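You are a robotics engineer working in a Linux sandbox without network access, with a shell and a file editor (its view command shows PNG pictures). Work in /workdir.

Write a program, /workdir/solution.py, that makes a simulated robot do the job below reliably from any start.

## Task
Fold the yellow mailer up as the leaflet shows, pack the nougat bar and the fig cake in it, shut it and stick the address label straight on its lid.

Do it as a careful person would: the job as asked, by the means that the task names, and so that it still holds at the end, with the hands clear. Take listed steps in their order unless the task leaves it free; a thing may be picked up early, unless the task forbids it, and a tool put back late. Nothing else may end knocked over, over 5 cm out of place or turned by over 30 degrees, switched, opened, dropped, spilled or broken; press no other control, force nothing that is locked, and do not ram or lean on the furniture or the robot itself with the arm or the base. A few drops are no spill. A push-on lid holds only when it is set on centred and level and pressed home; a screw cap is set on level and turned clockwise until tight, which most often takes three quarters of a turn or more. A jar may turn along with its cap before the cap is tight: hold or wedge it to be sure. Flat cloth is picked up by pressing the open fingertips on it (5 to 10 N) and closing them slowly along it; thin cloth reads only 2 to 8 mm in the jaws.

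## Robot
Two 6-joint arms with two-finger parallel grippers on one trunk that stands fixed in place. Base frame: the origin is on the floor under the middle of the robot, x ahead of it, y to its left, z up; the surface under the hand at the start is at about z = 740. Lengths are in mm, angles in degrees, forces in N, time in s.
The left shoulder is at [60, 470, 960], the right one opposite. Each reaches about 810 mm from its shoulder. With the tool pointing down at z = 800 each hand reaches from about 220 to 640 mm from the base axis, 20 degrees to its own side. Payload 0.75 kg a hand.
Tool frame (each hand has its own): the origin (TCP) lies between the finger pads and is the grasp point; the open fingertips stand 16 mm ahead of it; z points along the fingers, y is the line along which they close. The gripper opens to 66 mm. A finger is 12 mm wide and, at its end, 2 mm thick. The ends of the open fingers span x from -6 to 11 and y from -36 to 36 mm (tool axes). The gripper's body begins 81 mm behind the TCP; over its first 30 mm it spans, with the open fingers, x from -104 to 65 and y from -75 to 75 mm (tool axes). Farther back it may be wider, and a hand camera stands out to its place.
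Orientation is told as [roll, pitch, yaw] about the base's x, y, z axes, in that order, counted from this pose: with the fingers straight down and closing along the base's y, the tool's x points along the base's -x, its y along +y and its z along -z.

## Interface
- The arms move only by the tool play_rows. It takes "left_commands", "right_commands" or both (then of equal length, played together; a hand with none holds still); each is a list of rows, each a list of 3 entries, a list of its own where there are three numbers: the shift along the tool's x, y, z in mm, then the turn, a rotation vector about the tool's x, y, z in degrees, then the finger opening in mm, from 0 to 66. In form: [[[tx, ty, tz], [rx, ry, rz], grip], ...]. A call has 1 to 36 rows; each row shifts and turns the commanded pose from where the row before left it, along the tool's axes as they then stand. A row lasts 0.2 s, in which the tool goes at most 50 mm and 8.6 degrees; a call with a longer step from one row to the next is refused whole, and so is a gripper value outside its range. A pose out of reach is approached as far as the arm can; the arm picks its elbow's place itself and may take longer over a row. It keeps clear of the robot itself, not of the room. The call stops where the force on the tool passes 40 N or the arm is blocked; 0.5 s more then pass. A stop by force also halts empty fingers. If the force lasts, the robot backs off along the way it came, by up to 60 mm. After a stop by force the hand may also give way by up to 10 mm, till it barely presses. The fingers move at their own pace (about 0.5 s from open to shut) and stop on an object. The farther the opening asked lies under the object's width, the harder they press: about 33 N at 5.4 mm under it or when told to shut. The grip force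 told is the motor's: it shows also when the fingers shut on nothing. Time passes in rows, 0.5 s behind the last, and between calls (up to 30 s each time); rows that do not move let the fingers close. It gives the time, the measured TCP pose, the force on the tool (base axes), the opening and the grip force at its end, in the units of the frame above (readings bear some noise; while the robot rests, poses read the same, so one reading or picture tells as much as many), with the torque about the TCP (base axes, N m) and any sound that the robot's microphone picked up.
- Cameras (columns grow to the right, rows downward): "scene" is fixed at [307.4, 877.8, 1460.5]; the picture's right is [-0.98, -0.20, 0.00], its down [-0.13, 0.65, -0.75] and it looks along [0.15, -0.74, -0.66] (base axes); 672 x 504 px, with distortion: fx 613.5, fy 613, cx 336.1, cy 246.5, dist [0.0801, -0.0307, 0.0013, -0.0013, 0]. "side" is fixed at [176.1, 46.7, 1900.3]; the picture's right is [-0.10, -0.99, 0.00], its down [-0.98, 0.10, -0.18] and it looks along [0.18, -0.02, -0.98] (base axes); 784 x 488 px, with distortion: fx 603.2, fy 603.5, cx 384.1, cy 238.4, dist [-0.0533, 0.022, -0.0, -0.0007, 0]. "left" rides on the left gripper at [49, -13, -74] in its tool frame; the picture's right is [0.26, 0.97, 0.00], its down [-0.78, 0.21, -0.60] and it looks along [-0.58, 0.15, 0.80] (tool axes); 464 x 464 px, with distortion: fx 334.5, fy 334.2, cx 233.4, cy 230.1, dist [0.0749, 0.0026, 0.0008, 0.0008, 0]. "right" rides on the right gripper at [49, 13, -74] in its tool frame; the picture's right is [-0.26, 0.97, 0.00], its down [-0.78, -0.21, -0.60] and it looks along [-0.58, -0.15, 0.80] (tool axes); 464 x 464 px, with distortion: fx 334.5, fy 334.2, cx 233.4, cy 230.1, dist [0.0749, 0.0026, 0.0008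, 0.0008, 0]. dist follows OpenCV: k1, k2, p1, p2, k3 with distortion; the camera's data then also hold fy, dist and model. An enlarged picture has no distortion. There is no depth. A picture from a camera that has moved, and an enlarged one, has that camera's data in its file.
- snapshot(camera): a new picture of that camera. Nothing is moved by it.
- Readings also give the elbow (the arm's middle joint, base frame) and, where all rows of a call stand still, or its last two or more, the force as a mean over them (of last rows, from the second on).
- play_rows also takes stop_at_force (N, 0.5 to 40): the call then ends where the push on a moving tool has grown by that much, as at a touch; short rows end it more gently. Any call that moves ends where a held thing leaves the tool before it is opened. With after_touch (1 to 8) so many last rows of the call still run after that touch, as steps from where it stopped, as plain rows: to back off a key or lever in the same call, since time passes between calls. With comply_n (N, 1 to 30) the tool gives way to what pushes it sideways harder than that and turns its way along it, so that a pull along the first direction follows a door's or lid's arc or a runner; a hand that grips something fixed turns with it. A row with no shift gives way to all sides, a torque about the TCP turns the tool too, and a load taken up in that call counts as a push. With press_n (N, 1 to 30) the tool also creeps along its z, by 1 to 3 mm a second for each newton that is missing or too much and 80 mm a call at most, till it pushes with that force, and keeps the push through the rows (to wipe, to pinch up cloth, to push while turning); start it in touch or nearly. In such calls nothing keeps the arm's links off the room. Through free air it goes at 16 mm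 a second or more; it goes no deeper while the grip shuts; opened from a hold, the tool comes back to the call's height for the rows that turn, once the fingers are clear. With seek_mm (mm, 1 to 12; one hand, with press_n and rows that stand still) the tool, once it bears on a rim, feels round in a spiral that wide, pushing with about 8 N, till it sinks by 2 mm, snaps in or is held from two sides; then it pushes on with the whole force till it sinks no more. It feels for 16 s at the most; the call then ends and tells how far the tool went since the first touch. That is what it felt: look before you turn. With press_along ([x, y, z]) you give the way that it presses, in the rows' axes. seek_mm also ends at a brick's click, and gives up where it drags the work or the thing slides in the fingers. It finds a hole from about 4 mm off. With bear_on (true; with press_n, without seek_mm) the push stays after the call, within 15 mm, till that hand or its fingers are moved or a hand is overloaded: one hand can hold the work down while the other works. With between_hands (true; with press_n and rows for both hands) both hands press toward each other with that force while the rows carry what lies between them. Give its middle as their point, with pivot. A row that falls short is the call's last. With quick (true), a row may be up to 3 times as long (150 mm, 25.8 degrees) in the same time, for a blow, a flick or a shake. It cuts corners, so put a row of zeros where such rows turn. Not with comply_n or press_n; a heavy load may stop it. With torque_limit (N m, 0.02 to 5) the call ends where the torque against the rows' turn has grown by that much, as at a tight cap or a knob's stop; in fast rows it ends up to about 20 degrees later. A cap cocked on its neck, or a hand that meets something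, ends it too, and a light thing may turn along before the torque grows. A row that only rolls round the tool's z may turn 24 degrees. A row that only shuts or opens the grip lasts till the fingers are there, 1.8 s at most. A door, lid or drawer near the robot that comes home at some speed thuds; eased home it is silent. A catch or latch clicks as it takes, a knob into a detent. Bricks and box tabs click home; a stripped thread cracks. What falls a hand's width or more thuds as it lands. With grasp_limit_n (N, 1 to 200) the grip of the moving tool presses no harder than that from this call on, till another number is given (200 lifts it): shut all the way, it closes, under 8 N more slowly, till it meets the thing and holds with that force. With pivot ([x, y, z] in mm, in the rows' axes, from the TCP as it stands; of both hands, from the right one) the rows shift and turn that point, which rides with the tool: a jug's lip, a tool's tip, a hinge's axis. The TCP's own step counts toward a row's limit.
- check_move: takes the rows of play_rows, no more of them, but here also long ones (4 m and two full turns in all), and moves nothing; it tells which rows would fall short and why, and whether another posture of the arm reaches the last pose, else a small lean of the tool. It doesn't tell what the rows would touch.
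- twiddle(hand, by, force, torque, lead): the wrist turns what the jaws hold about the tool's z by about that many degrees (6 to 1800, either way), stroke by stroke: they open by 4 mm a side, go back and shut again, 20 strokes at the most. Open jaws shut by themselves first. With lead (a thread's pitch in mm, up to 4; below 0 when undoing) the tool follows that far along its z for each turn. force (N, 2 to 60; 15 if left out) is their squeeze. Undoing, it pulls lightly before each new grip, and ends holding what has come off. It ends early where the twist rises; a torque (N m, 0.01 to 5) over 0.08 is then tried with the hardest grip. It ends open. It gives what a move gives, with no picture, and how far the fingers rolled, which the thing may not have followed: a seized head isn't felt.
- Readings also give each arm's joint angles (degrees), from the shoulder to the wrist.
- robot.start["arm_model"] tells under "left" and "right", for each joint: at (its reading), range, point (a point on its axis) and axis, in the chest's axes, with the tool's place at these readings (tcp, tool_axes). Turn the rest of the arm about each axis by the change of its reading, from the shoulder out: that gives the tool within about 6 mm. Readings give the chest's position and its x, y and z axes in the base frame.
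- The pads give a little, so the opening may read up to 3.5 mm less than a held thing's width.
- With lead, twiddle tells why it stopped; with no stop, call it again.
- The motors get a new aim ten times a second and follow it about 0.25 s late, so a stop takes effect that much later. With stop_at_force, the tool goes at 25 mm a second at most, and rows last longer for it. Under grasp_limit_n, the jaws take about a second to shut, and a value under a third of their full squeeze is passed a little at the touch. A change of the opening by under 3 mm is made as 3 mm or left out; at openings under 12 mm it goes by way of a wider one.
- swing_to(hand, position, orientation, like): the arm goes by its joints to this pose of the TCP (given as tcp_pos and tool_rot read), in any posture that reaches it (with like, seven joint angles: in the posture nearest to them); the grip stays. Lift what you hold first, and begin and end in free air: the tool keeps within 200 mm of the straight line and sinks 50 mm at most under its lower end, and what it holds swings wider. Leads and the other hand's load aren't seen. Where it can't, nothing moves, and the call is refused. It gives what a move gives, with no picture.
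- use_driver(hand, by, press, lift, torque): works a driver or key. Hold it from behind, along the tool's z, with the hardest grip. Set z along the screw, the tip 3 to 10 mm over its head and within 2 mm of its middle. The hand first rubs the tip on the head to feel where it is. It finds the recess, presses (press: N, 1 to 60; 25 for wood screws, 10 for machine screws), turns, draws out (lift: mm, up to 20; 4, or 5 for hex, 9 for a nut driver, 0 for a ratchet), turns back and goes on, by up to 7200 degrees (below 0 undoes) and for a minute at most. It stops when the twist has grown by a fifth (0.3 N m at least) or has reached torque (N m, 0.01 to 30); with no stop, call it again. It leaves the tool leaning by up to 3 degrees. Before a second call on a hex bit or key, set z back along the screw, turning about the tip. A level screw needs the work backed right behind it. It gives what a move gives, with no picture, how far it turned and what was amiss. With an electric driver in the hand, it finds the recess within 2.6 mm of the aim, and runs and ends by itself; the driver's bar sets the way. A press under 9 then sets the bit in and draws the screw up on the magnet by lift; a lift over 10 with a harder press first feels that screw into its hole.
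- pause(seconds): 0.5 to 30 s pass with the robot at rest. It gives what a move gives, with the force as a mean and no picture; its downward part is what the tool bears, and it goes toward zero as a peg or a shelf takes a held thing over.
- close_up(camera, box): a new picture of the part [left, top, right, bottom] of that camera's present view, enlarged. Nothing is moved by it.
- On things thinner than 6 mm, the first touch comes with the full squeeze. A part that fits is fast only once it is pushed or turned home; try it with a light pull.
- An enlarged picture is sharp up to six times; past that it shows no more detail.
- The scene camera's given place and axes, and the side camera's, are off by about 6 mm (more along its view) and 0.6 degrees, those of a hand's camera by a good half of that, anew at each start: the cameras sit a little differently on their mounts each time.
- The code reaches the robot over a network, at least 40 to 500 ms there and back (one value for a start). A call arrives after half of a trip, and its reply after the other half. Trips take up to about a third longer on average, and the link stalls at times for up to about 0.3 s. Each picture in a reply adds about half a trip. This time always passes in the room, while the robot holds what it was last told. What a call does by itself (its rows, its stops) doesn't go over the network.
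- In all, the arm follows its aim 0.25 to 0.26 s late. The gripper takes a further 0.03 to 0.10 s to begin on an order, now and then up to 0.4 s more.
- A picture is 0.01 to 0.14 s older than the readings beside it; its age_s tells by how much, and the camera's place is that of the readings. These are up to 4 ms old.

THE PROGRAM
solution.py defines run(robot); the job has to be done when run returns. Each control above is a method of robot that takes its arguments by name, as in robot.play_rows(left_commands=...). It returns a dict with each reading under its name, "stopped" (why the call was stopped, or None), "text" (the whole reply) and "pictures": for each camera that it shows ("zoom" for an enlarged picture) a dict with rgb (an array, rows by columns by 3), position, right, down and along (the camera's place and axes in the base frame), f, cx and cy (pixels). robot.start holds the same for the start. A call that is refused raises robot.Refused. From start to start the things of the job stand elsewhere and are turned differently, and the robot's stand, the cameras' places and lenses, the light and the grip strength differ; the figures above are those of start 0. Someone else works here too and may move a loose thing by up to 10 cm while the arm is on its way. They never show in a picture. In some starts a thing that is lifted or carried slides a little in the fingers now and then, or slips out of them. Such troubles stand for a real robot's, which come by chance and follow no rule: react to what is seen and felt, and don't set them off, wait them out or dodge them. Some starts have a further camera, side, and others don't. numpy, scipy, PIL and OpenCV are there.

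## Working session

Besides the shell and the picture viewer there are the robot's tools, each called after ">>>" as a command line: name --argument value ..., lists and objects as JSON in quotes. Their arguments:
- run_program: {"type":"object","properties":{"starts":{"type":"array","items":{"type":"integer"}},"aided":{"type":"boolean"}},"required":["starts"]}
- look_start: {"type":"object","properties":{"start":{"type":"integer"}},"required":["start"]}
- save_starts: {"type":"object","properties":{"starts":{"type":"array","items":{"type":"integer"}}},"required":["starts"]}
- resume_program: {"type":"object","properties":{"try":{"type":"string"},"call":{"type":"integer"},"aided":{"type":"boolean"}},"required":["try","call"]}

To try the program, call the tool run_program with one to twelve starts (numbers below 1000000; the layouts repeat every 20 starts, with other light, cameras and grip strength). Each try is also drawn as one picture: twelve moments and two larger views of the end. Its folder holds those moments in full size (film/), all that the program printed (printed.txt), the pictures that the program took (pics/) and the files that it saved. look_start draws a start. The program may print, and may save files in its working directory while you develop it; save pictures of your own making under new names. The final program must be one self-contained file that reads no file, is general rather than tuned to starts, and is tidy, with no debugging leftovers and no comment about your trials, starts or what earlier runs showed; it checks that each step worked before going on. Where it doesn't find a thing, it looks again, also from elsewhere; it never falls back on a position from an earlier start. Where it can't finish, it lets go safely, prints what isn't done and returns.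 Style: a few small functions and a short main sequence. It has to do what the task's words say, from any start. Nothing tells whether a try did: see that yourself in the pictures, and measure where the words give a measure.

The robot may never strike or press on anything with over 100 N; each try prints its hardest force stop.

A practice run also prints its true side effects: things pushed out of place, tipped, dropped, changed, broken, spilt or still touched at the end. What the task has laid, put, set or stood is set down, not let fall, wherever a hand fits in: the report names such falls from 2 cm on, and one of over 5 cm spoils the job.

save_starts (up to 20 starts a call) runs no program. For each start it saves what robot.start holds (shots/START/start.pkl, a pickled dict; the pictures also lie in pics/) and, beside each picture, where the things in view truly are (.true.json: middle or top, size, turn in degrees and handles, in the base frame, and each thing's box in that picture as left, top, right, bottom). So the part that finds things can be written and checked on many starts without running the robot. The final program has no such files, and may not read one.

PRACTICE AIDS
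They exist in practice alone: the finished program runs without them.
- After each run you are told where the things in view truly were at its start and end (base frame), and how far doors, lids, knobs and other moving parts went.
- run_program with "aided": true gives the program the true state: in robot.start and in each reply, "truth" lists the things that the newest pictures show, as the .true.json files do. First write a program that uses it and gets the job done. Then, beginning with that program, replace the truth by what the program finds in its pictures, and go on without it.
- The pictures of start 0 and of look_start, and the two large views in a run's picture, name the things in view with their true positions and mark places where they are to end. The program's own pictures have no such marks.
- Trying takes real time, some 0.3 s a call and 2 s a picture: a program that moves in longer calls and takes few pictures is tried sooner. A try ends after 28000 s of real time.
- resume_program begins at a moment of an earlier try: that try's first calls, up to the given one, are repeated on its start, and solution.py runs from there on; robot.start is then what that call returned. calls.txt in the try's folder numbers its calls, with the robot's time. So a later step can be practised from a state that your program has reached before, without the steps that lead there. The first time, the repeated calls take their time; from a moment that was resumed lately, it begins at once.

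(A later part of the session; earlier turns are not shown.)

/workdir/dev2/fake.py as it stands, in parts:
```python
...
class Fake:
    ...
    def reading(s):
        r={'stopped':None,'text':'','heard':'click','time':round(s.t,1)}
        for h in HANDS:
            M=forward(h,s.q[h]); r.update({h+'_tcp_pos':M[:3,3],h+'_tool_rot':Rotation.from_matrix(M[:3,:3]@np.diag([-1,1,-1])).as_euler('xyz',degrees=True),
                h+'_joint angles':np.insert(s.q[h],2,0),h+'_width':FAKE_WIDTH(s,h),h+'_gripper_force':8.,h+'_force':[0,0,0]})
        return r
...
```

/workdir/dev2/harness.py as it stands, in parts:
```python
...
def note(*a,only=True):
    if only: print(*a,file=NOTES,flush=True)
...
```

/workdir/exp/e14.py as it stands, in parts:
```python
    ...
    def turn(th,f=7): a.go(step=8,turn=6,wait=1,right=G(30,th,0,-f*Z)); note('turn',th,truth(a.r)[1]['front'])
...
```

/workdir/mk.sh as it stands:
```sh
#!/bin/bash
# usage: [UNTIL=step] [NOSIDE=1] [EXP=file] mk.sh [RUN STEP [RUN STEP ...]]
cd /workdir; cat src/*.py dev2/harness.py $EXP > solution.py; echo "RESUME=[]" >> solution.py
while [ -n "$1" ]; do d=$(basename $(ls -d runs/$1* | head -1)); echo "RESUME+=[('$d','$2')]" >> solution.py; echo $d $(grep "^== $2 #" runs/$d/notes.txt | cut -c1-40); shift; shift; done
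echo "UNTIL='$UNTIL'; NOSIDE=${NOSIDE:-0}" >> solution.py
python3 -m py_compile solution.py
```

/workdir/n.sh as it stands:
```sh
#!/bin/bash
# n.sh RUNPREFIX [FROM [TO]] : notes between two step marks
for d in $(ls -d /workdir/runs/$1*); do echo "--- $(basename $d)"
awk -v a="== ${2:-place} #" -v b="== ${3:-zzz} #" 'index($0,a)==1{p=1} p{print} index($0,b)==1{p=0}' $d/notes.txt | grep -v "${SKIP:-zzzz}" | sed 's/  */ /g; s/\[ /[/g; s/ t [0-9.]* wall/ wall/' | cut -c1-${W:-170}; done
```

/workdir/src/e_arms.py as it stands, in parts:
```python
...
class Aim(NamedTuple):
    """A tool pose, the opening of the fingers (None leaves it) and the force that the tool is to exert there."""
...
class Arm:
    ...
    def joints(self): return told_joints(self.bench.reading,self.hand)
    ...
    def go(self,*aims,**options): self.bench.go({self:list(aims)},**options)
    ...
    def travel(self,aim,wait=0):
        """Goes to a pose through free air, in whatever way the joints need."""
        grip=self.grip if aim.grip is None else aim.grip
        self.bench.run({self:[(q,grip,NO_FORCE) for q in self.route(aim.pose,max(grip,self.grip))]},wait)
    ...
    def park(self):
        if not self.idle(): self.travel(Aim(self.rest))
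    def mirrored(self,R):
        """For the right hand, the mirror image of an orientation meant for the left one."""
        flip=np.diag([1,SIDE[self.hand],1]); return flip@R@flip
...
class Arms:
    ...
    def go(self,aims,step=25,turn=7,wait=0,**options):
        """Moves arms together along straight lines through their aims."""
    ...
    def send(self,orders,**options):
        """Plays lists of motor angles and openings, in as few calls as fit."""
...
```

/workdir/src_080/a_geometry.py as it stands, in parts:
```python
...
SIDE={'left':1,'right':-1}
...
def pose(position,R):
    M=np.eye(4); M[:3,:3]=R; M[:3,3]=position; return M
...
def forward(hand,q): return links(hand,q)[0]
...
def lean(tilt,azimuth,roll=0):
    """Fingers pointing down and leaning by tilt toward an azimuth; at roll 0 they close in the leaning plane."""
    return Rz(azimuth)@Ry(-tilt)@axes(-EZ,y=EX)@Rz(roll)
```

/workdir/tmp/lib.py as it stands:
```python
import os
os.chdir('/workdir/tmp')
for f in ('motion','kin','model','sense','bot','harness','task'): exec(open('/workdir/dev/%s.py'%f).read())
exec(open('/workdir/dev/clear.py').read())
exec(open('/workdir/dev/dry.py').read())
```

```bash
cd /workdir; for r in 153 157 158 161 163 164 167 169 170 172 174; do SKIP='^plan\|^look again\|stand\|front 0 \|^spots\|down\|dragged\|^TEXT \[\]' W=125 ./n.sh 081_start$r front crease | grep -v "^==" | awk '/front 50/{c++} {if(c<1||/TROUBLE/)print}' | sed 's/ R e.*w6[56].[0-9] g[0-9]*//' | head -14; done
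```

```text
--- 081_start153
look edge #67 scleri 0.94 [404 22 0 -103] e[4 -4 0] 
 . front 13 #76 back=3 L e[7 0 -3] w31.5 g4 15 2.7
 . front 17 #77 back=3 L e[7 1 -4] w31.5 g5 17 3.4
 . front 18 #78 back=4 L e[7 2 -5] w31.9 g6 19 3.6
 . front 19 #79 back=4 L e[7 2 -6] w31.9 g7 21 3.8
 . front 19 #80 L e[29 9 0] w30.0 g0 21 0.0
TROUBLE the edge of the front wall slipped off the finger #80 
look edge #99 scleri 0.93 [407 27 0 -104] e[4 -3 0] 
 . front 13 #109 back=2 L e[7 2 -4] w31.5 g5 17 2.2
 . front 17 #110 back=3 L e[7 2 -4] w31.9 g6 19 3.2
 . front 18 #111 back=3 L e[7 2 -5] w32.3 g8 21 3.3
 . front 18 #112 L e[28 7 1] w30.0 g0 21 0.0
TROUBLE the edge of the front wall slipped off the finger #112 
--- 081_start157
look edge #76 scsileri 0.90 [406 23 0 -109] e[-3 -2 0] 
 . front 13 #87 back=2 L e[9 4 -5] w31.6 g6 19 2.3
 . front 17 #88 back=3 L e[8 4 -7] w31.6 g6 21 2.9
 . front 20 #89 back=3 L e[7 4 -9] w31.9 g6 23 3.3
 . front 22 #90 back=4 L e[7 4 -10] w32.2 g6 23 3.5
TROUBLE stopped in row 7 (left hand): the force on the tool passed its limit at 40 N (the readings are from after the stop) (
look edge #112 scsileri 0.90 [408 20 0 -110] e[-4 -3 -1] 
 . front 13 #121 back=4 L e[6 1 2] w31.9 g6 17 4.2
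 . front 13 #122 front=2 back=5 L e[3 0 5] w32.2 g7 17 5.0
 . front 26 #123 front=17 back=3 L e[2 1 1] w31.6 g5 12 2.9
TROUBLE injected #125 front=76
--- 081_start158
look edge #60 scsileri 0.95 [401 22 0 -98] e[-3 2 0] 
 . front 13 #69 L e[5 2 -4] w31.6 g5 15 1.5
 . front 17 #70 back=2 L e[5 3 -6] w31.8 g6 17 2.1
 . front 21 #71 back=3 L e[5 5 -8] w32.1 g6 19 3.0
 . front 23 #72 back=3 L e[5 6 -10] w32.1 g6 19 3.1
 . front 23 #73 front=2 back=2 L e[4 8 -10] w32.3 g8 19 2.5
 . front 33 #74 front=13 back=2 L e[5 6 -9] w31.8 g6 14 2.3
--- 081_start161
look edge #111 scsileri 0.93 [408 22 0 -102] e[6 3 0] 
 . front 13 #121 back=4 L e[8 2 -1] w31.9 g6 17 3.6
 . front 13 #122 back=4 L e[8 2 -2] w31.9 g6 19 3.8
 . front 13 #123 front=2 back=3 L e[6 3 -2] w32.3 g8 19 3.1
 . front 26 #124 front=13 back=3 L e[5 4 -4] w31.7 g6 14 2.8
TROUBLE injected #126 front=71
--- 081_start163
look edge #70 scleri 0.92 [406 16 0 -100] e[3 1 0] 
 . front 13 #80 L e[8 1 -5] w32.0 g5 17 1.4
 . front 17 #81 back=2 L e[7 2 -7] w32.5 g5 19 2.1
 . front 21 #82 back=2 L e[7 4 -10] w32.8 g6 21 2.5
 . front 25 #83 back=3 L e[6 5 -12] w32.8 g6 21 3.0
 . front 25 #84 back=2 L e[9 9 -14] w33.0 g7 21 2.2
 . front 35 #85 front=9 back=2 L e[6 8 -15] w32.8 g7 16 2.2
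--- 081_start164
look edge #71 scsileri 0.91 [409 26 0 -112] e[-4 -1 0] 
 . front 13 #81 back=2 L e[4 0 -4] w32.2 g5 17 2.3
 . front 17 #82 back=3 L e[3 1 -6] w32.5 g7 19 2.9
 . front 19 #83 back=4 L e[3 1 -6] w32.8 g7 19 3.6
TROUBLE stopped in row 7 (left hand): the force on the tool passed its limit at 40 N (the readings are from after the stop) (
look edge #105 scsileri 0.91 [409 26 0 -113] e[-4 -1 0] 
 . front 13 #115 back=4 L e[3 -2 3] w32.5 g6 17 4.4
 . front 13 #116 front=3 back=4 L e[3 0 2] w32.8 g7 17 3.7
 . front 26 #117 front=18 back=3 L e[1 1 1] w31.9 g4 12 3.2
 . front 40 #118 front=47 L e[7 0 6] w31.0 g2 8 -0.0
TROUBLE injected #118 front=47
look edge #139 scsileri 0.92 [411 29 0 -113] e[-5 0 -1] front=19
--- 081_start167
look edge #66 scsileri 0.97 [404 12 0 -101] e[1 0 0] 
 . front 13 #76 back=3 L e[8 4 -5] w32.0 g6 17 3.3
 . front 14 #77 back=4 L e[8 4 -4] w32.2 g7 19 3.9
 . front 14 #78 front=2 back=3 L e[6 5 -5] w32.8 g8 19 3.3
 . front 26 #79 front=13 back=3 L e[5 4 -6] w32.0 g5 14 2.9
--- 081_start169
look edge #83 scsileri 0.93 [408 0 0 -102] e[-3 -1 0] 
 . front 13 #91 back=2 L e[6 3 -4] w31.7 g6 17 1.8
 . front 17 #92 back=2 L e[5 4 -7] w31.9 g6 19 2.4
 . front 21 #93 back=3 L e[4 4 -9] w32.1 g6 19 3.0
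 . front 23 #94 back=4 L e[4 5 -9] w32.0 g6 19 3.7
TROUBLE stopped in row 7 (left hand): the force on the tool passed its limit at 40 N (the readings are from after the stop) (
look edge #116 scsileri 0.94 [410 -1 0 -104] e[-4 -1 0] 
 . front 13 #126 back=4 L e[4 0 4] w32.0 g6 17 4.4
 . front 13 #127 front=2 back=4 L e[3 2 3] w32.5 g8 17 3.8
 . front 26 #128 front=16 back=3 L e[2 3 1] w31.8 g6 12 3.2
TROUBLE injected #130 front=75
--- 081_start170
look edge #73 scleri 0.93 [408 20 0 -104] e[0 -2 0] 
 . front 13 #83 back=2 L e[7 4 -7] w32.1 g7 17 2.3
 . front 17 #84 back=4 L e[6 5 -7] w31.9 g6 17 3.5
 . front 17 #85 back=4 L e[6 5 -7] w32.1 g6 19 3.8
 . front 17 #86 front=2 back=3 L e[6 7 -9] w32.5 g8 19 2.6
 . front 27 #87 front=10 back=3 L e[6 9 -9] w31.9 g6 14 3.2
 . front 40 #88 front=33 L e[5 8 -9] w31.4 g4 10 -0.0
TROUBLE injected #88 front=33
look edge #107 scleri 0.93 [419 25 0 -105] e[-1 -1 -1] front=14
 . front 13 #116 front=8 L e[5 3 -6] w31.6 g6 15 -0.0
 . front 16 #117 front=12 L e[5 3 -6] w31.9 g6 17 -0.0
 . front 17 #118 front=12 L e[5 3 -6] w32.3 g8 19 -0.0
 . front 17 #119 front=23 L e[14 9 -6] w31.6 g6 19 -0.0
--- 081_start172
look edge #94 scleri 0.92 [409 15 0 -97] e[4 3 0] 
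 . front 13 #104 back=2 L e[7 2 -3] w32.6 g6 17 2.5
 . front 17 #105 back=3 L e[6 3 -6] w33.0 g6 19 2.9
 . front 19 #106 back=3 L e[6 3 -8] w33.3 g8 19 3.2
TROUBLE stopped in row 8 (left hand): the force on the tool passed its limit at 40 N (the readings are from after the stop) (
look edge #126 scleri 0.95 [413 18 0 -99] e[4 4 0] 
 . front 13 #136 back=4 L e[7 1 4] w33.3 g7 19 4.5
 . front 13 #137 front=2 back=4 L e[6 3 5] w33.9 g9 19 4.3
 . front 26 #138 front=18 back=3 L e[5 2 4] w32.6 g5 14 3.2
 . front 40 #139 front=40 L e[4 3 3] w31.7 g3 10 -0.0
TROUBLE injected #139 front=40
look edge #158 scleri 0.96 [418 20 0 -98] e[4 4 1] front=15
 . front 13 #169 front=18 L e[8 -2 6] w33.0 g6 19 -0.0
--- 081_start174
look edge #56 scleri 0.94 [406 28 0 -101] e[-1 7 0] 
 . front 13 #65 L e[3 2 -6] w32.8 g6 15 1.2
 . front 17 #66 back=2 L e[3 4 -8] w33.1 g7 17 2.0
 . front 21 #67 back=3 L e[3 4 -9] w33.1 g7 17 2.9
 . front 23 #68 back=3 L e[2 5 -11] w33.1 g7 17 3.4
TROUBLE stopped in row 7 (left hand): the force on the tool passed its limit at 40 N (the readings are from after the stop) (
look edge #88 scleri 0.93 [408 30 0 -103] e[0 7 0] 
 . front 13 #98 back=5 L e[6 0 6] w32.8 g6 19 4.7
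 . front 13 #99 back=5 L e[7 0 7] w33.5 g8 21 5.0
 . front 13 #100 front=2 back=4 L e[11 5 5] w33.5 g7 21 4.0
 . front 26 #101 front=16 back=4 L e[9 2 4] w32.0 g5 16 3.5
TROUBLE injected #103 front=20
TROUBLE an arm fell short of its aim #128 front=43
```

```bash
cd /workdir; grep -h "other arm" runs/081_*/notes.txt | cut -c1-420 | head -3; cat dev2/lib.py | head -60; cat fakes.sh; ls dev2
```

```text
TROUBLE stopped in row 7 (left hand): the force on the tool passed its limit at 40 N (the readings are from after the stop) (hand on the other arm); the commanded pose is now the measured one #202 
TROUBLE stopped in row 7 (left hand): the force on the tool passed its limit at 40 N (the readings are from after the stop) (hand on the other arm); the commanded pose is now the measured one #91 
TROUBLE stopped in row 7 (left hand): the force on the tool passed its limit at 40 N (the readings are from after the stop) (hand on the other arm); the commanded pose is now the measured one #84 
import sys,glob,pickle,os,json
os.makedirs('/workdir/tmp/fake',exist_ok=True); os.chdir('/workdir/tmp/fake')
for f in sorted(glob.glob('/workdir/src/*.py')): exec(open(f).read())
exec(open('/workdir/dev2/harness.py').read().replace("open('notes.txt','w')","sys.stdout"))
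def rundir(p): return sorted(glob.glob('/workdir/runs/%s*'%('' if p=='-' else p)))[-1]
def cam_of(d):
    c=Camera.__new__(Camera); c.__dict__.update(d); c.rgb=cv2.imdecode(d['rgb'],1).astype(np.float32); c.hidden=cv2.imdecode(d['hidden'],0); return c
def looks(p): return pickle.load(open(rundir(p)+'/looks.pkl','rb'))
def bench_at(p,step):
    b,n,st=load(rundir(p)+'/at_%s.pkl'%step.replace(' ','_'),None); return b
def overlay(c,m,size=400,pad=25,dots=True):
    im=(255*(c.rgb[...,::-1]/255)**.75).astype(np.uint8).copy()
    if dots: im[c.hidden>0]=(im[c.hidden>0]*.8).astype(np.uint8)+np.uint8([25,0,0])
    panel,place,along,across,kind=visible_edges(m.frames(),c.pose[:3,3]); uv=c.project(place)
    lo=np.clip(uv.min(0)-pad,0,c.size-20).astype(int); hi=np.clip(uv.max(0)+pad,20,c.size).astype(int); k=size/(hi-lo).max()
    im=cv2.resize(im[lo[1]:hi[1],lo[0]:hi[0]],None,fx=k,fy=k,interpolation=cv2.INTER_AREA if k<1 else cv2.INTER_CUBIC)
    if dots:
        for p,kd in zip((uv-lo+.5)*k-.5,kind): cv2.circle(im,tuple(np.round(p).astype(int).tolist()),1,[(255,0,255),(0,0,255),(255,80,0)][kd],-1)
    o=np.zeros((size,size,3),np.uint8); o[:im.shape[0],:im.shape[1]]=im[:size,:size]; return o
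def block_overlay(c,block,size=330):
    im=c.rgb[...,::-1].astype(np.uint8).copy(); im[c.hidden>0]=(im[c.hidden>0]*.8).astype(np.uint8)+np.uint8([25,0,0]); sz,w=block
    uv=c.project(apply(w,np.array([[1,1,0],[1,-1,0],[-1,-1,0],[-1,1,0]])*sz/2)); cv2.polylines(im,[(uv*16).astype(np.int32)],True,(0,0,255),1,16,4)
    k=size/c.size.max(); return cv2.resize(im,None,fx=k,fy=k,interpolation=cv2.INTER_AREA)
def sheet(ims,cols):
    H=max(i.shape[0] for i in ims); W=max(i.shape[1] for i in ims); ims=[np.pad(i,((0,H-i.shape[0]),(0,W-i.shape[1]),(0,0))) for i in ims]
    ims=ims+[ims[0]*0]*(-len(ims)%cols); cv2.imwrite('/workdir/tmp/a.png',np.vstack([np.hstack(ims[i:i+cols]) for i in range(0,len(ims),cols)]))
def map_image(b,places=(),k=3):
    H=b.heights(); im=cv2.applyColorMap((H*18).astype(np.uint8),cv2.COLORMAP_JET); im[H==0]=255; im=cv2.resize(im,None,fx=k,fy=k,interpolation=0)
    im=np.pad(im,((10*k,0),(0,0),(0,0)),constant_values=200)
    for i,p in enumerate(places):
        for q in apply(blank_pose(p),MARK_PLACE[MARK_BEYOND<0]): cv2.circle(im,(int((q[1]-MAP_Y[0]+5)/CELL*k),int((q[0]-MAP_X[0]+105)/CELL*k)),0,[(0,150,0),(255,0,255),(0,0,0)][min(i,1)+(i==len(places)-1)],-1)
    return im[::-1,::-1].copy()
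#!/bin/bash
export OMP_NUM_THREADS=1 OPENBLAS_NUM_THREADS=1; cd /workdir
printf "%s\n" "$@" | xargs -P2 -I{} python3 dev2/fake.py {} > tmp/fakes.txt 2>&1; cat tmp/fakes.txt | cut -c1-330
fake.py
harness.py
lib.py
lk.py
sub.py
```

```bash
cd /workdir; ls runs/081_start157 | head -50 | tr '\n' ' '; sed -n 88,96p runs/081_start157/calls.txt | cut -c1-250; for r in 153 158 161 163 167 170 157 164 169; do echo $r; grep -h " \. over\| \. at edge\| \. half\| \. up\| \. open\| \. pinned\| \. above" runs/081_start$r/notes.txt | sed 's/#[0-9]* .* L e/L e/; s/ w[0-9.]* g[0-9]*//g; s/  */ /g; s/\[ /[/g' | head -8 | cut -c1-40 | tr '\n' '|'; echo; done
```

```text
at_back.pkl at_cake.pkl at_calibrate_left.pkl at_calibrate_right.pkl at_centre.pkl at_crease.pkl at_end.pkl at_feeder.pkl at_firm.pkl at_front.pkl at_label.pkl at_leave.pkl at_left_ears.pkl at_left_hold.pkl at_left_side.pkl at_left_top.pkl at_left_wing.pkl at_nougat.pkl at_place.pkl at_right_ears.pkl at_right_hold.pkl at_right_side.pkl at_right_top.pkl at_right_wing.pkl at_shut.pkl at_slide.pkl at_survey.pkl calls.txt film film.png looks.pkl notes.txt pics printed.txt solution.py 88 168.3 s play_rows
89 169.2 s play_rows
90 170.0 s play_rows
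91 171.9 s play_rows
92 172.7 s play_rows
93 173.5 s play_rows
94 175.0 s play_rows
95 176.0 s play_rows
96 177.0 s play_rows
153
 . over L e[-1 0 -3] | . half L e[-1 -2 -4] R e[2 3 1] | . over #182 front=75 back=107 R e[-2 6 | . at edge L e[1 1 -1] R e[2 0 -2] | . half L e[2 -1 -2] R e[3 -1 4] | . up L e[3 3 -3] R e[1 0 5] | . open L e[4 -1 -1] R e[1 1 4] | . over L e[2 -1 -2] R e[1 1 4] |
158
 . over L e[-1 1 0] | . half L e[-1 1 -3] R e[1 2 0] | . over #114 front=74 back=105 lid=-5 wi| . at edge L e[0 2 -1] R e[0 0 -4] | . half L e[0 2 -1] R e[1 -1 6] | . up L e[2 4 -2] R e[0 1 6] | . open L e[2 1 1] R e[-1 2 6] | . over L e[1 2 -1] R e[-1 2 6] |
161
 . over L e[-1 0 -2] | . half L e[0 0 -2] R e[0 2 2] | . over #190 front=74 back=107 R e[-1 2 | . at edge L e[0 1 -2] R e[0 -1 -1] | . half L e[-2 0 0] R e[0 -2 1] | . up L e[2 2 0] R e[0 -1 1] | . open L e[4 0 2] R e[0 -1 1] | . over L e[1 1 -1] R e[0 -1 1] |
163
 . over L e[0 -3 7] | . half L e[1 -1 -8] R e[4 -1 -1] | . over #122 front=75 back=104 R e[2 1 2| . at edge L e[1 1 -4] R e[2 -2 -8] | . half L e[1 0 -3] R e[1 -1 0] | . up L e[3 4 -4] R e[1 0 0] | . open L e[5 1 -1] R e[0 2 0] | . over L e[2 0 -4] R e[0 2 0] |
167
 . over L e[0 2 -2] | . half L e[-1 0 -3] R e[0 2 0] | . over #117 front=74 back=106 R e[-2 4 | . at edge L e[2 2 -2] R e[-1 -1 -4] | . half L e[0 1 -2] R e[-1 -1 2] | . up L e[2 2 -3] R e[-1 0 2] | . open L e[5 1 0] R e[-1 0 2] | . over L e[0 1 -2] R e[-1 1 2] |
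170
 . over L e[0 3 -3] | . half L e[-1 1 -8] R e[1 2 -2] | . over #156 front=74 back=104 lid=-5 wi| . at edge L e[2 1 -4] R e[-3 1 -5] | . half L e[1 4 -5] R e[0 1 6] | . up L e[2 5 -6] R e[-1 3 6] | . open L e[2 4 -6] R e[-2 4 6] | . over L e[3 6 -7] R e[-2 4 6] |
157
 . over L e[-1 0 0] | . half L e[0 2 4] R e[-1 2 2] | . over #192 front=73 back=107 R e[-2 0 | . at edge L e[2 2 1] R e[-1 -4 -3] | . half L e[1 1 1] R e[-3 -2 -1] | . up L e[2 1 5] R e[-3 -1 -2] | . open L e[2 0 4] R e[-4 -1 -2] | . over L e[1 0 5] R e[-4 -1 -2] |
164
 . over L e[-1 1 0] | . half L e[0 4 2] R e[1 0 2] | . over #185 front=73 back=106 R e[-1 0 | . at edge L e[2 0 -1] R e[-3 -2 -2] | . half L e[2 2 3] R e[-4 -1 2] | . up L e[2 3 3] R e[-4 0 1] | . open L e[2 2 4] R e[-4 0 1] | . over L e[1 2 2] R e[-4 0 1] |
169
 . over L e[-1 1 3] | . half L e[-1 4 4] R e[-2 2 -1] | . over #197 front=74 back=107 R e[1 -2 | . at edge L e[3 4 1] R e[1 -3 -5] | . half L e[1 1 4] R e[-5 -2 -2] | . up L e[2 3 3] R e[-3 -1 -2] | . open L e[4 1 7] R e[-4 -1 -3] | . over L e[1 2 5] R e[-4 -1 -3] |
```

```bash
cd /workdir; cat > exp2/tare.py <<'E'
def tare_exp(bench):
    for P in ([330,310,1000],[300,100,860],[450,60,860],[520,-50,860],[330,310,1000]):
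      for arm in bench.arms.values():
        M=pose(np.array(P)*[1,SIDE[arm.hand],1],arm.mirrored(lean(10,-58,-60))); arm.travel(Aim(M)); q=arm.q; res=[]
        for s in (1,-1):
            bench.send({arm:[(q-s*4,66),(q-s*2,66),(q,66),(q,66)]}); res.append(q-arm.joints())
        note(arm.hand[0],P,'mean',np.round(np.mean(res,0)*100).astype(int),'half',np.round((res[0]-res[1])*50).astype(int))
        if P[2]<900: arm.park()
    raise Done
steps=lambda bench:[('survey',tare_exp,bench)]
E
EXP=exp2/tare.py ./mk.sh; cat src/d_*.py | head -70
```

```text
ARM_DOUBT=np.r_[1.5,1.5,1.5,4,2,3,0,.08,.08,.2,.3,0,6,6,6,.5,.5,.5,3,3,3,.35,.35,.35]
FIXED_CAMERA_DOUBT=np.array([8,8,10,.6,.6,.6])
MIDDLE=np.array([400,0,TABLE])
def told_pose(reading,hand):
    turn=Rotation.from_euler('xyz',reading[hand+'_tool_rot'],degrees=True).as_matrix()
    return pose(reading[hand+'_tcp_pos'],turn@np.diag([-1,1,-1]))
def told_joints(reading,hand):
    """The joint readings, refined by the finer reading of the tool's pose."""
    q=np.delete(reading[hand+'_joint angles'],2).astype(float); told=told_pose(reading,hand); weight=np.repeat([1,2],3)
    slope=jacobian(hand,q)*(weight*np.repeat([np.pi/180,1],3))[:,None]; error=change_between(told,forward(hand,q),told[:3,3])*weight
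    return q+np.linalg.solve(slope.T@slope+4*np.eye(6),slope.T@error)
def weight_torques(hand,q):
    tool,points,directions=links(hand,q); masses=np.array([(points[1]+points[2])/2,(points[2]+points[3])/2,points[3]+tool[:3,2]*85])
    levers=np.array([(masses[first:]-point).sum(0) for point,first in zip(points,(0,0,1,2,2,2))])
    return .0085*(levers[:,0]*directions[:,1]-levers[:,1]*directions[:,0])
def robust_fit(residuals,x):
    """Least squares in which residuals beyond 2 count less."""
    for _ in range(3):
        error=residuals(x); slope=np.array([residuals(x+step)-error for step in np.eye(len(x))/100]).T*100; weight=np.ones(len(error))
        for _ in range(8):
            step=-np.linalg.solve(slope.T*weight@slope,slope.T@(weight*error)); weight=2/np.hypot(2,error+slope@step)
        x=x+step
    return x
class Rig:
    """Where the hands and cameras truly are, given what they read.

    An arm's errors are its joints' offsets, their sag under its weight, the shift of its foot and that of its camera.
    """
    def __init__(self,start):
        told={name:Camera(picture).pose for name,picture in start['pictures'].items()}
        self.mount={hand:inv(told_pose(start,hand))@told.pop(hand) for hand in HANDS}
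        self.told=told; self.fixed=dict(told); self.errors={hand:np.zeros(len(ARM_DOUBT)) for hand in HANDS}; self.views=[]
    def tool(self,hand,q,errors=None):
        errors=self.errors[hand] if errors is None else errors
        return nudge(forward(hand,q+errors[:6]+errors[6:12]*weight_torques(hand,q)),errors[12:18],MIDDLE)
    def camera(self,hand,q,errors=None):
        errors=self.errors[hand] if errors is None else errors
        return self.tool(hand,q,errors)@nudge(self.mount[hand],errors[18:])
    def joints(self,hand,M,near=None):
        """Joint readings at which the tool truly is at a pose; None out of reach."""
        q=inverse(hand,M,near)
        for _ in range(3):
            if q is None: break
            q=inverse(hand,forward(hand,q)@inv(self.tool(hand,q))@M,q)
        return q
    def add_view(self,hand,q,fit,where):
        """Notes how a hand's camera saw the mailer while it lay at a known pose."""
        covariance=fit.covariance[:6,:6]+np.diag([.5,.5,.5,.1,.1,.1])**2; seen=inv(fit.cameras[0].pose)@fit.mailer().pose
        self.views.append([where,hand,q,seen,np.linalg.cholesky(np.linalg.inv(covariance)).T])
    def solve(self):
        """Fits the arms' errors to all views. Gives the shift of the whole scene that goes with them."""
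        def unpack(x):
            return about(MIDDLE,Rz(x[2]))@shift(x[0],x[1],0),dict(zip(HANDS,x[3:].reshape(2,-1)*ARM_DOUBT))
        def residuals(x):
            moved,errors=unpack(x); parts=[x[3:]]
            for where,hand,q,seen,weight in self.views:
                parts.append(weight@change_between(self.camera(hand,q,errors[hand])@seen,moved@where,where[:3,3]))
            for name,told in self.told.items(): parts.append(change_between(moved@self.fixed[name],told,told[:3,3])/FIXED_CAMERA_DOUBT)
            return np.concatenate(parts)
        x=robust_fit(residuals,np.concatenate([np.zeros(3)]+[self.errors[hand]/(ARM_DOUBT+1e-9) for hand in HANDS])); moved,self.errors=unpack(x)
        self.fixed={name:moved@where for name,where in self.fixed.items()}
        for view in self.views: view[0]=moved@view[0]
        note('solve',len(self.views),round((4*(np.sqrt(1+(residuals(np.r_[0,0,0,x[3:]])/2)**2)-1)).sum(),1),x[:3],*[self.errors[hand][:6] for hand in HANDS])
        return moved
```

>>> run_program --starts '[170,163,155]'

```text
start 170: the program ran to its end; ended at 379 s after 152 calls; force stops 0; side effects: none; picture: runs/082_start170/film.png
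truly, at the start (base frame, mm): yellow mailer middle [360.0, 169.0, 741.0], turned 174.0 degrees; nougat bar middle [460.0, 310.0, 748.0], turned -13.0 degrees; yellow mailer inside top [359.0, 165.0, 743.0], turned 174.0 degrees; fig cake middle [487.0, 408.0, 749.0], turned -175.0 degrees; address label middle [468.0, -319.0, 816.0], turned -58.0 degrees; yellow mailer lid middle [341.0, -5.0, 741.0], turned to -0.0 degrees (shut 90.0, open 0.0); yellow mailer right lid wing middle [233.0, 5.0, 741.0], turned to 0.0 degrees (shut 90.0, open 0.0); yellow mailer tuck flap middle [333.0, -88.0, 741.0], turned to -0.0 degrees (shut 90.0, open 0.0); yellow mailer back wall middle [350.0, 81.0, 741.0], turned to -0.0 degrees (shut 90.0, open 0.0); yellow mailer right back ear middle [230.0, 95.0, 741.0], turned to 0.0 degrees (shut 90.0, open 0.0); yellow mailer left lid wing middle [449.0, -18.0, 741.0], turned to 0.0 degrees (shut 90.0, open 0.0); yellow mailer left back ear middle [471.0, 70.0, 741.0], turned to 0.0 degrees (shut 90.0, open 0.0); yellow mailer right outer wall middle [232.0, 183.0, 741.0], turned to -0.0 degrees (shut 90.0, open 0.0); yellow mailer right wall top middle [200.0, 186.0, 741.0], turned to -0.0 degrees (shut 90.0, open 0.0); yellow mailer right inner wall middle [167.0, 189.0, 741.0], turned to -0.0 degrees (shut 90.0, open 0.0); yellow mailer left outer wall middle [487.0, 156.0, 741.0], turned to -0.0 degrees (shut 90.0, open 0.0)
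truly, at the end (base frame, mm): yellow mailer middle [360.0, 169.0, 741.0], turned 174.0 degrees; nougat bar middle [460.0, 310.0, 748.0], turned -13.0 degrees; yellow mailer inside top [359.0, 165.0, 743.0], turned 174.0 degrees; fig cake middle [487.0, 408.0, 749.0], turned -175.0 degrees; address label middle [468.0, -319.0, 816.0], turned -58.0 degrees; yellow mailer right front ear middle [248.0, 269.0, 741.0], turned to -0.0 degrees (shut 90.0, open 0.0); yellow mailer front wall middle [369.0, 257.0, 741.0], turned to 0.0 degrees (shut 90.0, open 0.0); yellow mailer right outer wall middle [232.0, 183.0, 741.0], turned to -0.0 degrees (shut 90.0, open 0.0); yellow mailer right wall top middle [200.0, 186.0, 741.0], turned to -0.0 degrees (shut 90.0, open 0.0); yellow mailer right inner wall middle [167.0, 189.0, 741.0], turned to -0.0 degrees (shut 90.0, open 0.0); label feeder middle [517.0, -288.0, 777.0], turned -58.0 degrees; yellow mailer left front ear middle [489.0, 243.0, 741.0], turned to -0.0 degrees (shut 90.0, open 0.0); yellow mailer right back ear middle [230.0, 95.0, 741.0], turned to 0.0 degrees (shut 90.0, open 0.0); yellow mailer tuck flap middle [333.0, -88.0, 741.0], turned to -0.0 degrees (shut 90.0, open 0.0); yellow mailer back wall middle [350.0, 81.0, 741.0], turned to -0.0 degrees (shut 90.0, open 0.0); yellow mailer left outer wall middle [487.0, 156.0, 741.0], turned to -0.0 degrees (shut 90.0, open 0.0)
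truly, parts that move: yellow mailer lid turns from 90 (shut) to 0 (open) degrees: -0 at the start, -0 to -0 on the way, -0 at the end; yellow mailer right lid wing turns from 90 (shut) to 0 (open) degrees: 0 at the start, 0 to 0 on the way, 0 at the end; yellow mailer tuck flap turns from 90 (shut) to 0 (open) degrees: -0 at the start, -0 to -0 on the way, -0 at the end; yellow mailer back wall turns from 90 (shut) to 0 (open) degrees: -0 at the start, -0 to -0 on the way, -0 at the end; yellow mailer right back ear turns from 90 (shut) to 0 (open) degrees: 0 at the start, 0 to 0 on the way, 0 at the end; yellow mailer left lid wing turns from 90 (shut) to 0 (open) degrees: 0 at the start, 0 to 0 on the way, 0 at the end; yellow mailer left back ear turns from 90 (shut) to 0 (open) degrees: 0 at the start, 0 to 0 on the way, 0 at the end; yellow mailer right outer wall turns from 90 (shut) to 0 (open) degrees: -0 at the start, -0 to -0 on the way, -0 at the end
survey: the left hand cannot reach [520. -50. 860.]
survey: the left hand cannot reach [520. -50. 860.]
survey: the left hand cannot reach [520. -50. 860.]
survey: the left hand cannot reach [520. -50. 860.]
survey: the left hand cannot reach [520. -50. 860.]
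survey: the left hand cannot reach [520. -50. 860.]

start 163: the program ran to its end; ended at 390 s after 152 calls; force stops 0; side effects: none; picture: runs/082_start163/film.png
truly, at the start (base frame, mm): yellow mailer middle [233.0, 138.0, 741.0], turned -81.0 degrees; nougat bar middle [449.0, 485.0, 748.0], turned -53.0 degrees; yellow mailer inside top [237.0, 139.0, 743.0], turned -81.0 degrees; fig cake middle [238.0, 419.0, 749.0], turned -154.0 degrees; address label middle [465.0, -336.0, 816.0], turned -73.0 degrees; yellow mailer right outer wall middle [253.0, 12.0, 741.0], turned to -0.0 degrees (shut 90.0, open 0.0); yellow mailer right wall top middle [259.0, -21.0, 741.0], turned to 0.0 degrees (shut 90.0, open 0.0); yellow mailer right back ear middle [338.0, 32.0, 741.0], turned to 0.0 degrees (shut 90.0, open 0.0); yellow mailer right inner wall middle [264.0, -53.0, 741.0], turned to 0.0 degrees (shut 90.0, open 0.0); yellow mailer right front ear middle [166.0, 4.0, 741.0], turned to -0.0 degrees (shut 90.0, open 0.0); yellow mailer back wall middle [320.0, 152.0, 741.0], turned to -0.0 degrees (shut 90.0, open 0.0); yellow mailer right lid wing middle [425.0, 59.0, 741.0], turned to 0.0 degrees (shut 90.0, open 0.0); yellow mailer front wall middle [146.0, 124.0, 741.0], turned to 0.0 degrees (shut 90.0, open 0.0); yellow mailer lid middle [406.0, 166.0, 741.0], turned to -0.0 degrees (shut 90.0, open 0.0); yellow mailer left back ear middle [299.0, 271.0, 741.0], turned to 0.0 degrees (shut 90.0, open 0.0); yellow mailer tuck flap middle [488.0, 180.0, 741.0], turned to -0.0 degrees (shut 90.0, open 0.0)
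truly, at the end (base frame, mm): yellow mailer middle [233.0, 138.0, 741.0], turned -81.0 degrees; nougat bar middle [449.0, 485.0, 748.0], turned -53.0 degrees; yellow mailer inside top [237.0, 139.0, 743.0], turned -81.0 degrees; fig cake middle [238.0, 419.0, 749.0], turned -154.0 degrees; address label middle [465.0, -336.0, 816.0], turned -73.0 degrees; yellow mailer left inner wall middle [202.0, 329.0, 741.0], turned to 0.0 degrees (shut 90.0, open 0.0); yellow mailer left wall top middle [207.0, 297.0, 741.0], turned to 0.0 degrees (shut 90.0, open 0.0); yellow mailer left back ear middle [299.0, 271.0, 741.0], turned to 0.0 degrees (shut 90.0, open 0.0); yellow mailer left outer wall middle [212.0, 264.0, 741.0], turned to -0.0 degrees (shut 90.0, open 0.0); yellow mailer left lid wing middle [389.0, 274.0, 741.0], turned to 0.0 degrees (shut 90.0, open 0.0); label feeder middle [521.0, -319.0, 777.0], turned -73.0 degrees; yellow mailer back wall middle [320.0, 152.0, 741.0], turned to -0.0 degrees (shut 90.0, open 0.0); yellow mailer lid middle [406.0, 166.0, 741.0], turned to -0.0 degrees (shut 90.0, open 0.0); yellow mailer front wall middle [146.0, 124.0, 741.0], turned to 0.0 degrees (shut 90.0, open 0.0); yellow mailer tuck flap middle [488.0, 180.0, 741.0], turned to -0.0 degrees (shut 90.0, open 0.0); yellow mailer right inner wall middle [264.0, -53.0, 741.0], turned to 0.0 degrees (shut 90.0, open 0.0)
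truly, parts that move: yellow mailer right outer wall turns from 90 (shut) to 0 (open) degrees: -0 at the start, -0 to -0 on the way, -0 at the end; yellow mailer right wall top turns from 90 (shut) to 0 (open) degrees: 0 at the start, 0 to 0 on the way, 0 at the end; yellow mailer right back ear turns from 90 (shut) to 0 (open) degrees: 0 at the start, 0 to 0 on the way, 0 at the end; yellow mailer right inner wall turns from 90 (shut) to 0 (open) degrees: 0 at the start, 0 to 0 on the way, 0 at the end; yellow mailer right front ear turns from 90 (shut) to 0 (open) degrees: -0 at the start, -0 to -0 on the way, -0 at the end; yellow mailer back wall turns from 90 (shut) to 0 (open) degrees: -0 at the start, -0 to -0 on the way, -0 at the end; yellow mailer right lid wing turns from 90 (shut) to 0 (open) degrees: 0 at the start, 0 to 0 on the way, 0 at the end; yellow mailer front wall turns from 90 (shut) to 0 (open) degrees: 0 at the start, 0 to 0 on the way, 0 at the end
survey: the left hand cannot reach [520. -50. 860.]
survey: the left hand cannot reach [520. -50. 860.]
survey: the left hand cannot reach [520. -50. 860.]
survey: the left hand cannot reach [520. -50. 860.]
survey: the left hand cannot reach [520. -50. 860.]
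survey: the left hand cannot reach [520. -50. 860.]

start 155: the program ran to its end; ended at 352 s after 152 calls; force stops 0; side effects: none; picture: runs/082_start155/film.png
truly, at the start (base frame, mm): yellow mailer middle [328.0, 93.0, 741.0], turned -89.0 degrees; nougat bar middle [535.0, 417.0, 748.0], turned -134.0 degrees; yellow mailer inside top [332.0, 93.0, 743.0], turned -89.0 degrees; fig cake middle [511.0, 614.0, 749.0], turned 117.0 degrees; address label middle [383.0, -261.0, 816.0], turned -93.0 degrees; yellow mailer right outer wall middle [331.0, -35.0, 741.0], turned to -0.0 degrees (shut 90.0, open 0.0); yellow mailer right front ear middle [244.0, -30.0, 741.0], turned to -0.0 degrees (shut 90.0, open 0.0); yellow mailer right wall top middle [332.0, -68.0, 741.0], turned to 0.0 degrees (shut 90.0, open 0.0); yellow mailer right inner wall middle [332.0, -100.0, 741.0], turned to 0.0 degrees (shut 90.0, open 0.0); yellow mailer front wall middle [240.0, 91.0, 741.0], turned to -0.0 degrees (shut 90.0, open 0.0); yellow mailer right back ear middle [418.0, -26.0, 741.0], turned to 0.0 degrees (shut 90.0, open 0.0); yellow mailer back wall middle [417.0, 95.0, 741.0], turned to -0.0 degrees (shut 90.0, open 0.0); yellow mailer left inner wall middle [324.0, 286.0, 741.0], turned to 0.0 degrees (shut 90.0, open 0.0); yellow mailer right lid wing middle [507.0, -12.0, 741.0], turned to 0.0 degrees (shut 90.0, open 0.0); yellow mailer left wall top middle [325.0, 254.0, 741.0], turned to 0.0 degrees (shut 90.0, open 0.0); yellow mailer left front ear middle [239.0, 212.0, 741.0], turned to -0.0 degrees (shut 90.0, open 0.0)
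truly, at the end (base frame, mm): yellow mailer middle [328.0, 93.0, 741.0], turned -89.0 degrees; nougat bar middle [535.0, 417.0, 748.0], turned -134.0 degrees; yellow mailer inside top [332.0, 93.0, 743.0], turned -89.0 degrees; fig cake middle [511.0, 614.0, 749.0], turned 117.0 degrees; address label middle [383.0, -261.0, 816.0], turned -93.0 degrees; yellow mailer left inner wall middle [324.0, 286.0, 741.0], turned to 0.0 degrees (shut 90.0, open 0.0); yellow mailer left wall top middle [325.0, 254.0, 741.0], turned to 0.0 degrees (shut 90.0, open 0.0); yellow mailer left front ear middle [239.0, 212.0, 741.0], turned to -0.0 degrees (shut 90.0, open 0.0); yellow mailer left outer wall middle [326.0, 221.0, 741.0], turned to -0.0 degrees (shut 90.0, open 0.0); yellow mailer left back ear middle [413.0, 216.0, 741.0], turned to 0.0 degrees (shut 90.0, open 0.0); label feeder middle [441.0, -264.0, 777.0], turned -93.0 degrees; yellow mailer front wall middle [240.0, 91.0, 741.0], turned to -0.0 degrees (shut 90.0, open 0.0); yellow mailer back wall middle [417.0, 95.0, 741.0], turned to -0.0 degrees (shut 90.0, open 0.0); yellow mailer left lid wing middle [503.0, 205.0, 741.0], turned to 0.0 degrees (shut 90.0, open 0.0); yellow mailer right inner wall middle [332.0, -100.0, 741.0], turned to 0.0 degrees (shut 90.0, open 0.0); yellow mailer lid middle [504.0, 97.0, 741.0], turned to -0.0 degrees (shut 90.0, open 0.0)
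truly, parts that move: yellow mailer right outer wall turns from 90 (shut) to 0 (open) degrees: -0 at the start, -0 to -0 on the way, -0 at the end; yellow mailer right front ear turns from 90 (shut) to 0 (open) degrees: -0 at the start, -0 to -0 on the way, -0 at the end; yellow mailer right wall top turns from 90 (shut) to 0 (open) degrees: 0 at the start, 0 to 0 on the way, 0 at the end; yellow mailer right inner wall turns from 90 (shut) to 0 (open) degrees: 0 at the start, 0 to 0 on the way, 0 at the end; yellow mailer front wall turns from 90 (shut) to 0 (open) degrees: -0 at the start, -0 to -0 on the way, -0 at the end; yellow mailer right back ear turns from 90 (shut) to 0 (open) degrees: 0 at the start, 0 to 0 on the way, 0 at the end; yellow mailer back wall turns from 90 (shut) to 0 (open) degrees: -0 at the start, -0 to -0 on the way, -0 at the end; yellow mailer left inner wall turns from 90 (shut) to 0 (open) degrees: 0 at the start, 0 to 0 on the way, 0 at the end
survey: the left hand cannot reach [520. -50. 860.]
survey: the left hand cannot reach [520. -50. 860.]
survey: the left hand cannot reach [520. -50. 860.]
survey: the left hand cannot reach [520. -50. 860.]
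survey: the left hand cannot reach [520. -50. 860.]
survey: the left hand cannot reach [520. -50. 860.]
```

```bash
cd /workdir; for r in 170 163 155; do echo $r; grep mean runs/082_start$r/notes.txt | head -18 | awk 'NR<=6||NR>12' | sed 's/  */ /g; s/\[ /[/g' | head -8; done
```

```text
170
l [330, 310, 1000] mean [-29 0 -25 47 29 -32] half [26 87 22 8 27 24]
r [330, 310, 1000] mean [54 26 -29 -96 -7 81] half [10 94 43 23 13 6]
l [300, 100, 860] mean [-8 -85 3 123 -9 -76] half [20 120 22 -7 33 46]
r [300, 100, 860] mean [1 -2 -8 -9 2 13] half [12 122 48 24 4 16]
l [450, 60, 860] mean [1 -88 -8 61 -17 -16] half [22 136 6 15 56 15]
r [450, 60, 860] mean [6 -46 1 -46 -7 7] half [8 137 34 11 15 10]
l [330, 310, 1000] mean [-43 -2 -10 45 3 -44] half [29 87 27 9 30 30]
r [330, 310, 1000] mean [34 39 -27 -92 1 56] half [9 92 33 15 10 11]
163
l [330, 310, 1000] mean [19 -37 34 12 -24 15] half [17 63 50 9 35 31]
r [330, 310, 1000] mean [42 5 -19 -83 2 66] half [-11 90 59 19 10 -17]
l [300, 100, 860] mean [22 -77 4 44 -31 -12] half [28 102 49 0 26 50]
r [300, 100, 860] mean [3 21 7 -25 -41 7] half [14 127 -12 1 75 22]
l [450, 60, 860] mean [2 -170 98 42 -77 -16] half [11 128 32 5 37 26]
r [450, 60, 860] mean [-27 -63 0 -35 10 -21] half [27 150 32 8 30 19]
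l [330, 310, 1000] mean [-28 -26 -3 22 9 -44] half [7 80 62 26 -4 8]
r [330, 310, 1000] mean [65 23 -19 -99 -1 86] half [25 77 56 10 14 31]
155
l [330, 310, 1000] mean [-26 -7 21 45 -30 -46] half [40 85 43 10 8 40]
r [330, 310, 1000] mean [57 25 -66 -102 34 85] half [-5 69 11 -5 44 1]
l [300, 100, 860] mean [56 -104 36 68 -5 28] half [29 77 74 -6 20 30]
r [300, 100, 860] mean [7 6 -86 8 78 3] half [30 144 -15 15 28 46]
l [450, 60, 860] mean [-4 -38 -92 42 16 -32] half [4 95 68 7 23 10]
r [450, 60, 860] mean [-3 -88 47 -48 -11 6] half [-7 145 -89 14 92 3]
l [330, 310, 1000] mean [30 -5 5 -11 -10 46] half [25 108 10 2 33 29]
r [330, 310, 1000] mean [6 37 -5 -94 -24 17] half [50 63 51 20 14 51]
```

```bash
cd /workdir; cat > exp2/tare.py <<'E'
DATA=[]
def resync(arm):
    M=forward(arm.hand,arm.q); turn=Rotation.from_matrix(M[:3,:3]@np.diag([-1,1,-1])).as_euler('xyz',degrees=True)
    b=arm.bench; b.reading=b.robot.swing_to(hand=arm.hand,position=M[:3,3].tolist(),orientation=turn.tolist(),like=np.insert(arm.q,2,0).tolist()); arm.sent=arm.q
    note('swung',arm.hand,(arm.q-arm.joints())*100,b.reading['text'][:200].replace('\n','|'))
def tour(bench,tag):
    for arm in bench.arms.values():
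      for P in ([330,310,1000],[300,100,860],[450,60,860],[400,-20,860],[520,200,860]):
        M=pose(np.array(P)*[1,SIDE[arm.hand],1],arm.mirrored(lean(15,-58,-60))); arm.go(Aim(M),step=45,turn=8); q=arm.q; res=[]
        for s in (1,-1):
            bench.send({arm:[(q-s*4,66),(q-s*3,66),(q-s*2,66),(q-s*1,66),(q,66),(q,66),(q,66)]}); res.append(q-arm.joints()); DATA.append((tag,arm.hand,q,s,res[-1]))
        note(tag,arm.hand[0],P,'mean',np.round(np.mean(res,0)*100).astype(int),'half',np.round((res[0]-res[1])*50).astype(int))
      arm.park()
def tare_exp(bench):
    for arm in bench.arms.values(): arm.park()
    tour(bench,'init')
    for arm in bench.arms.values(): resync(arm)
    tour(bench,'sync')
    for arm in bench.arms.values(): resync(arm)
    tour(bench,'sync2')
    pickle.dump(DATA,open('data.pkl','wb')); raise Done
steps=lambda bench:[('survey',tare_exp,bench)]
E
EXP=exp2/tare.py ./mk.sh
```

```text
(no output)
```

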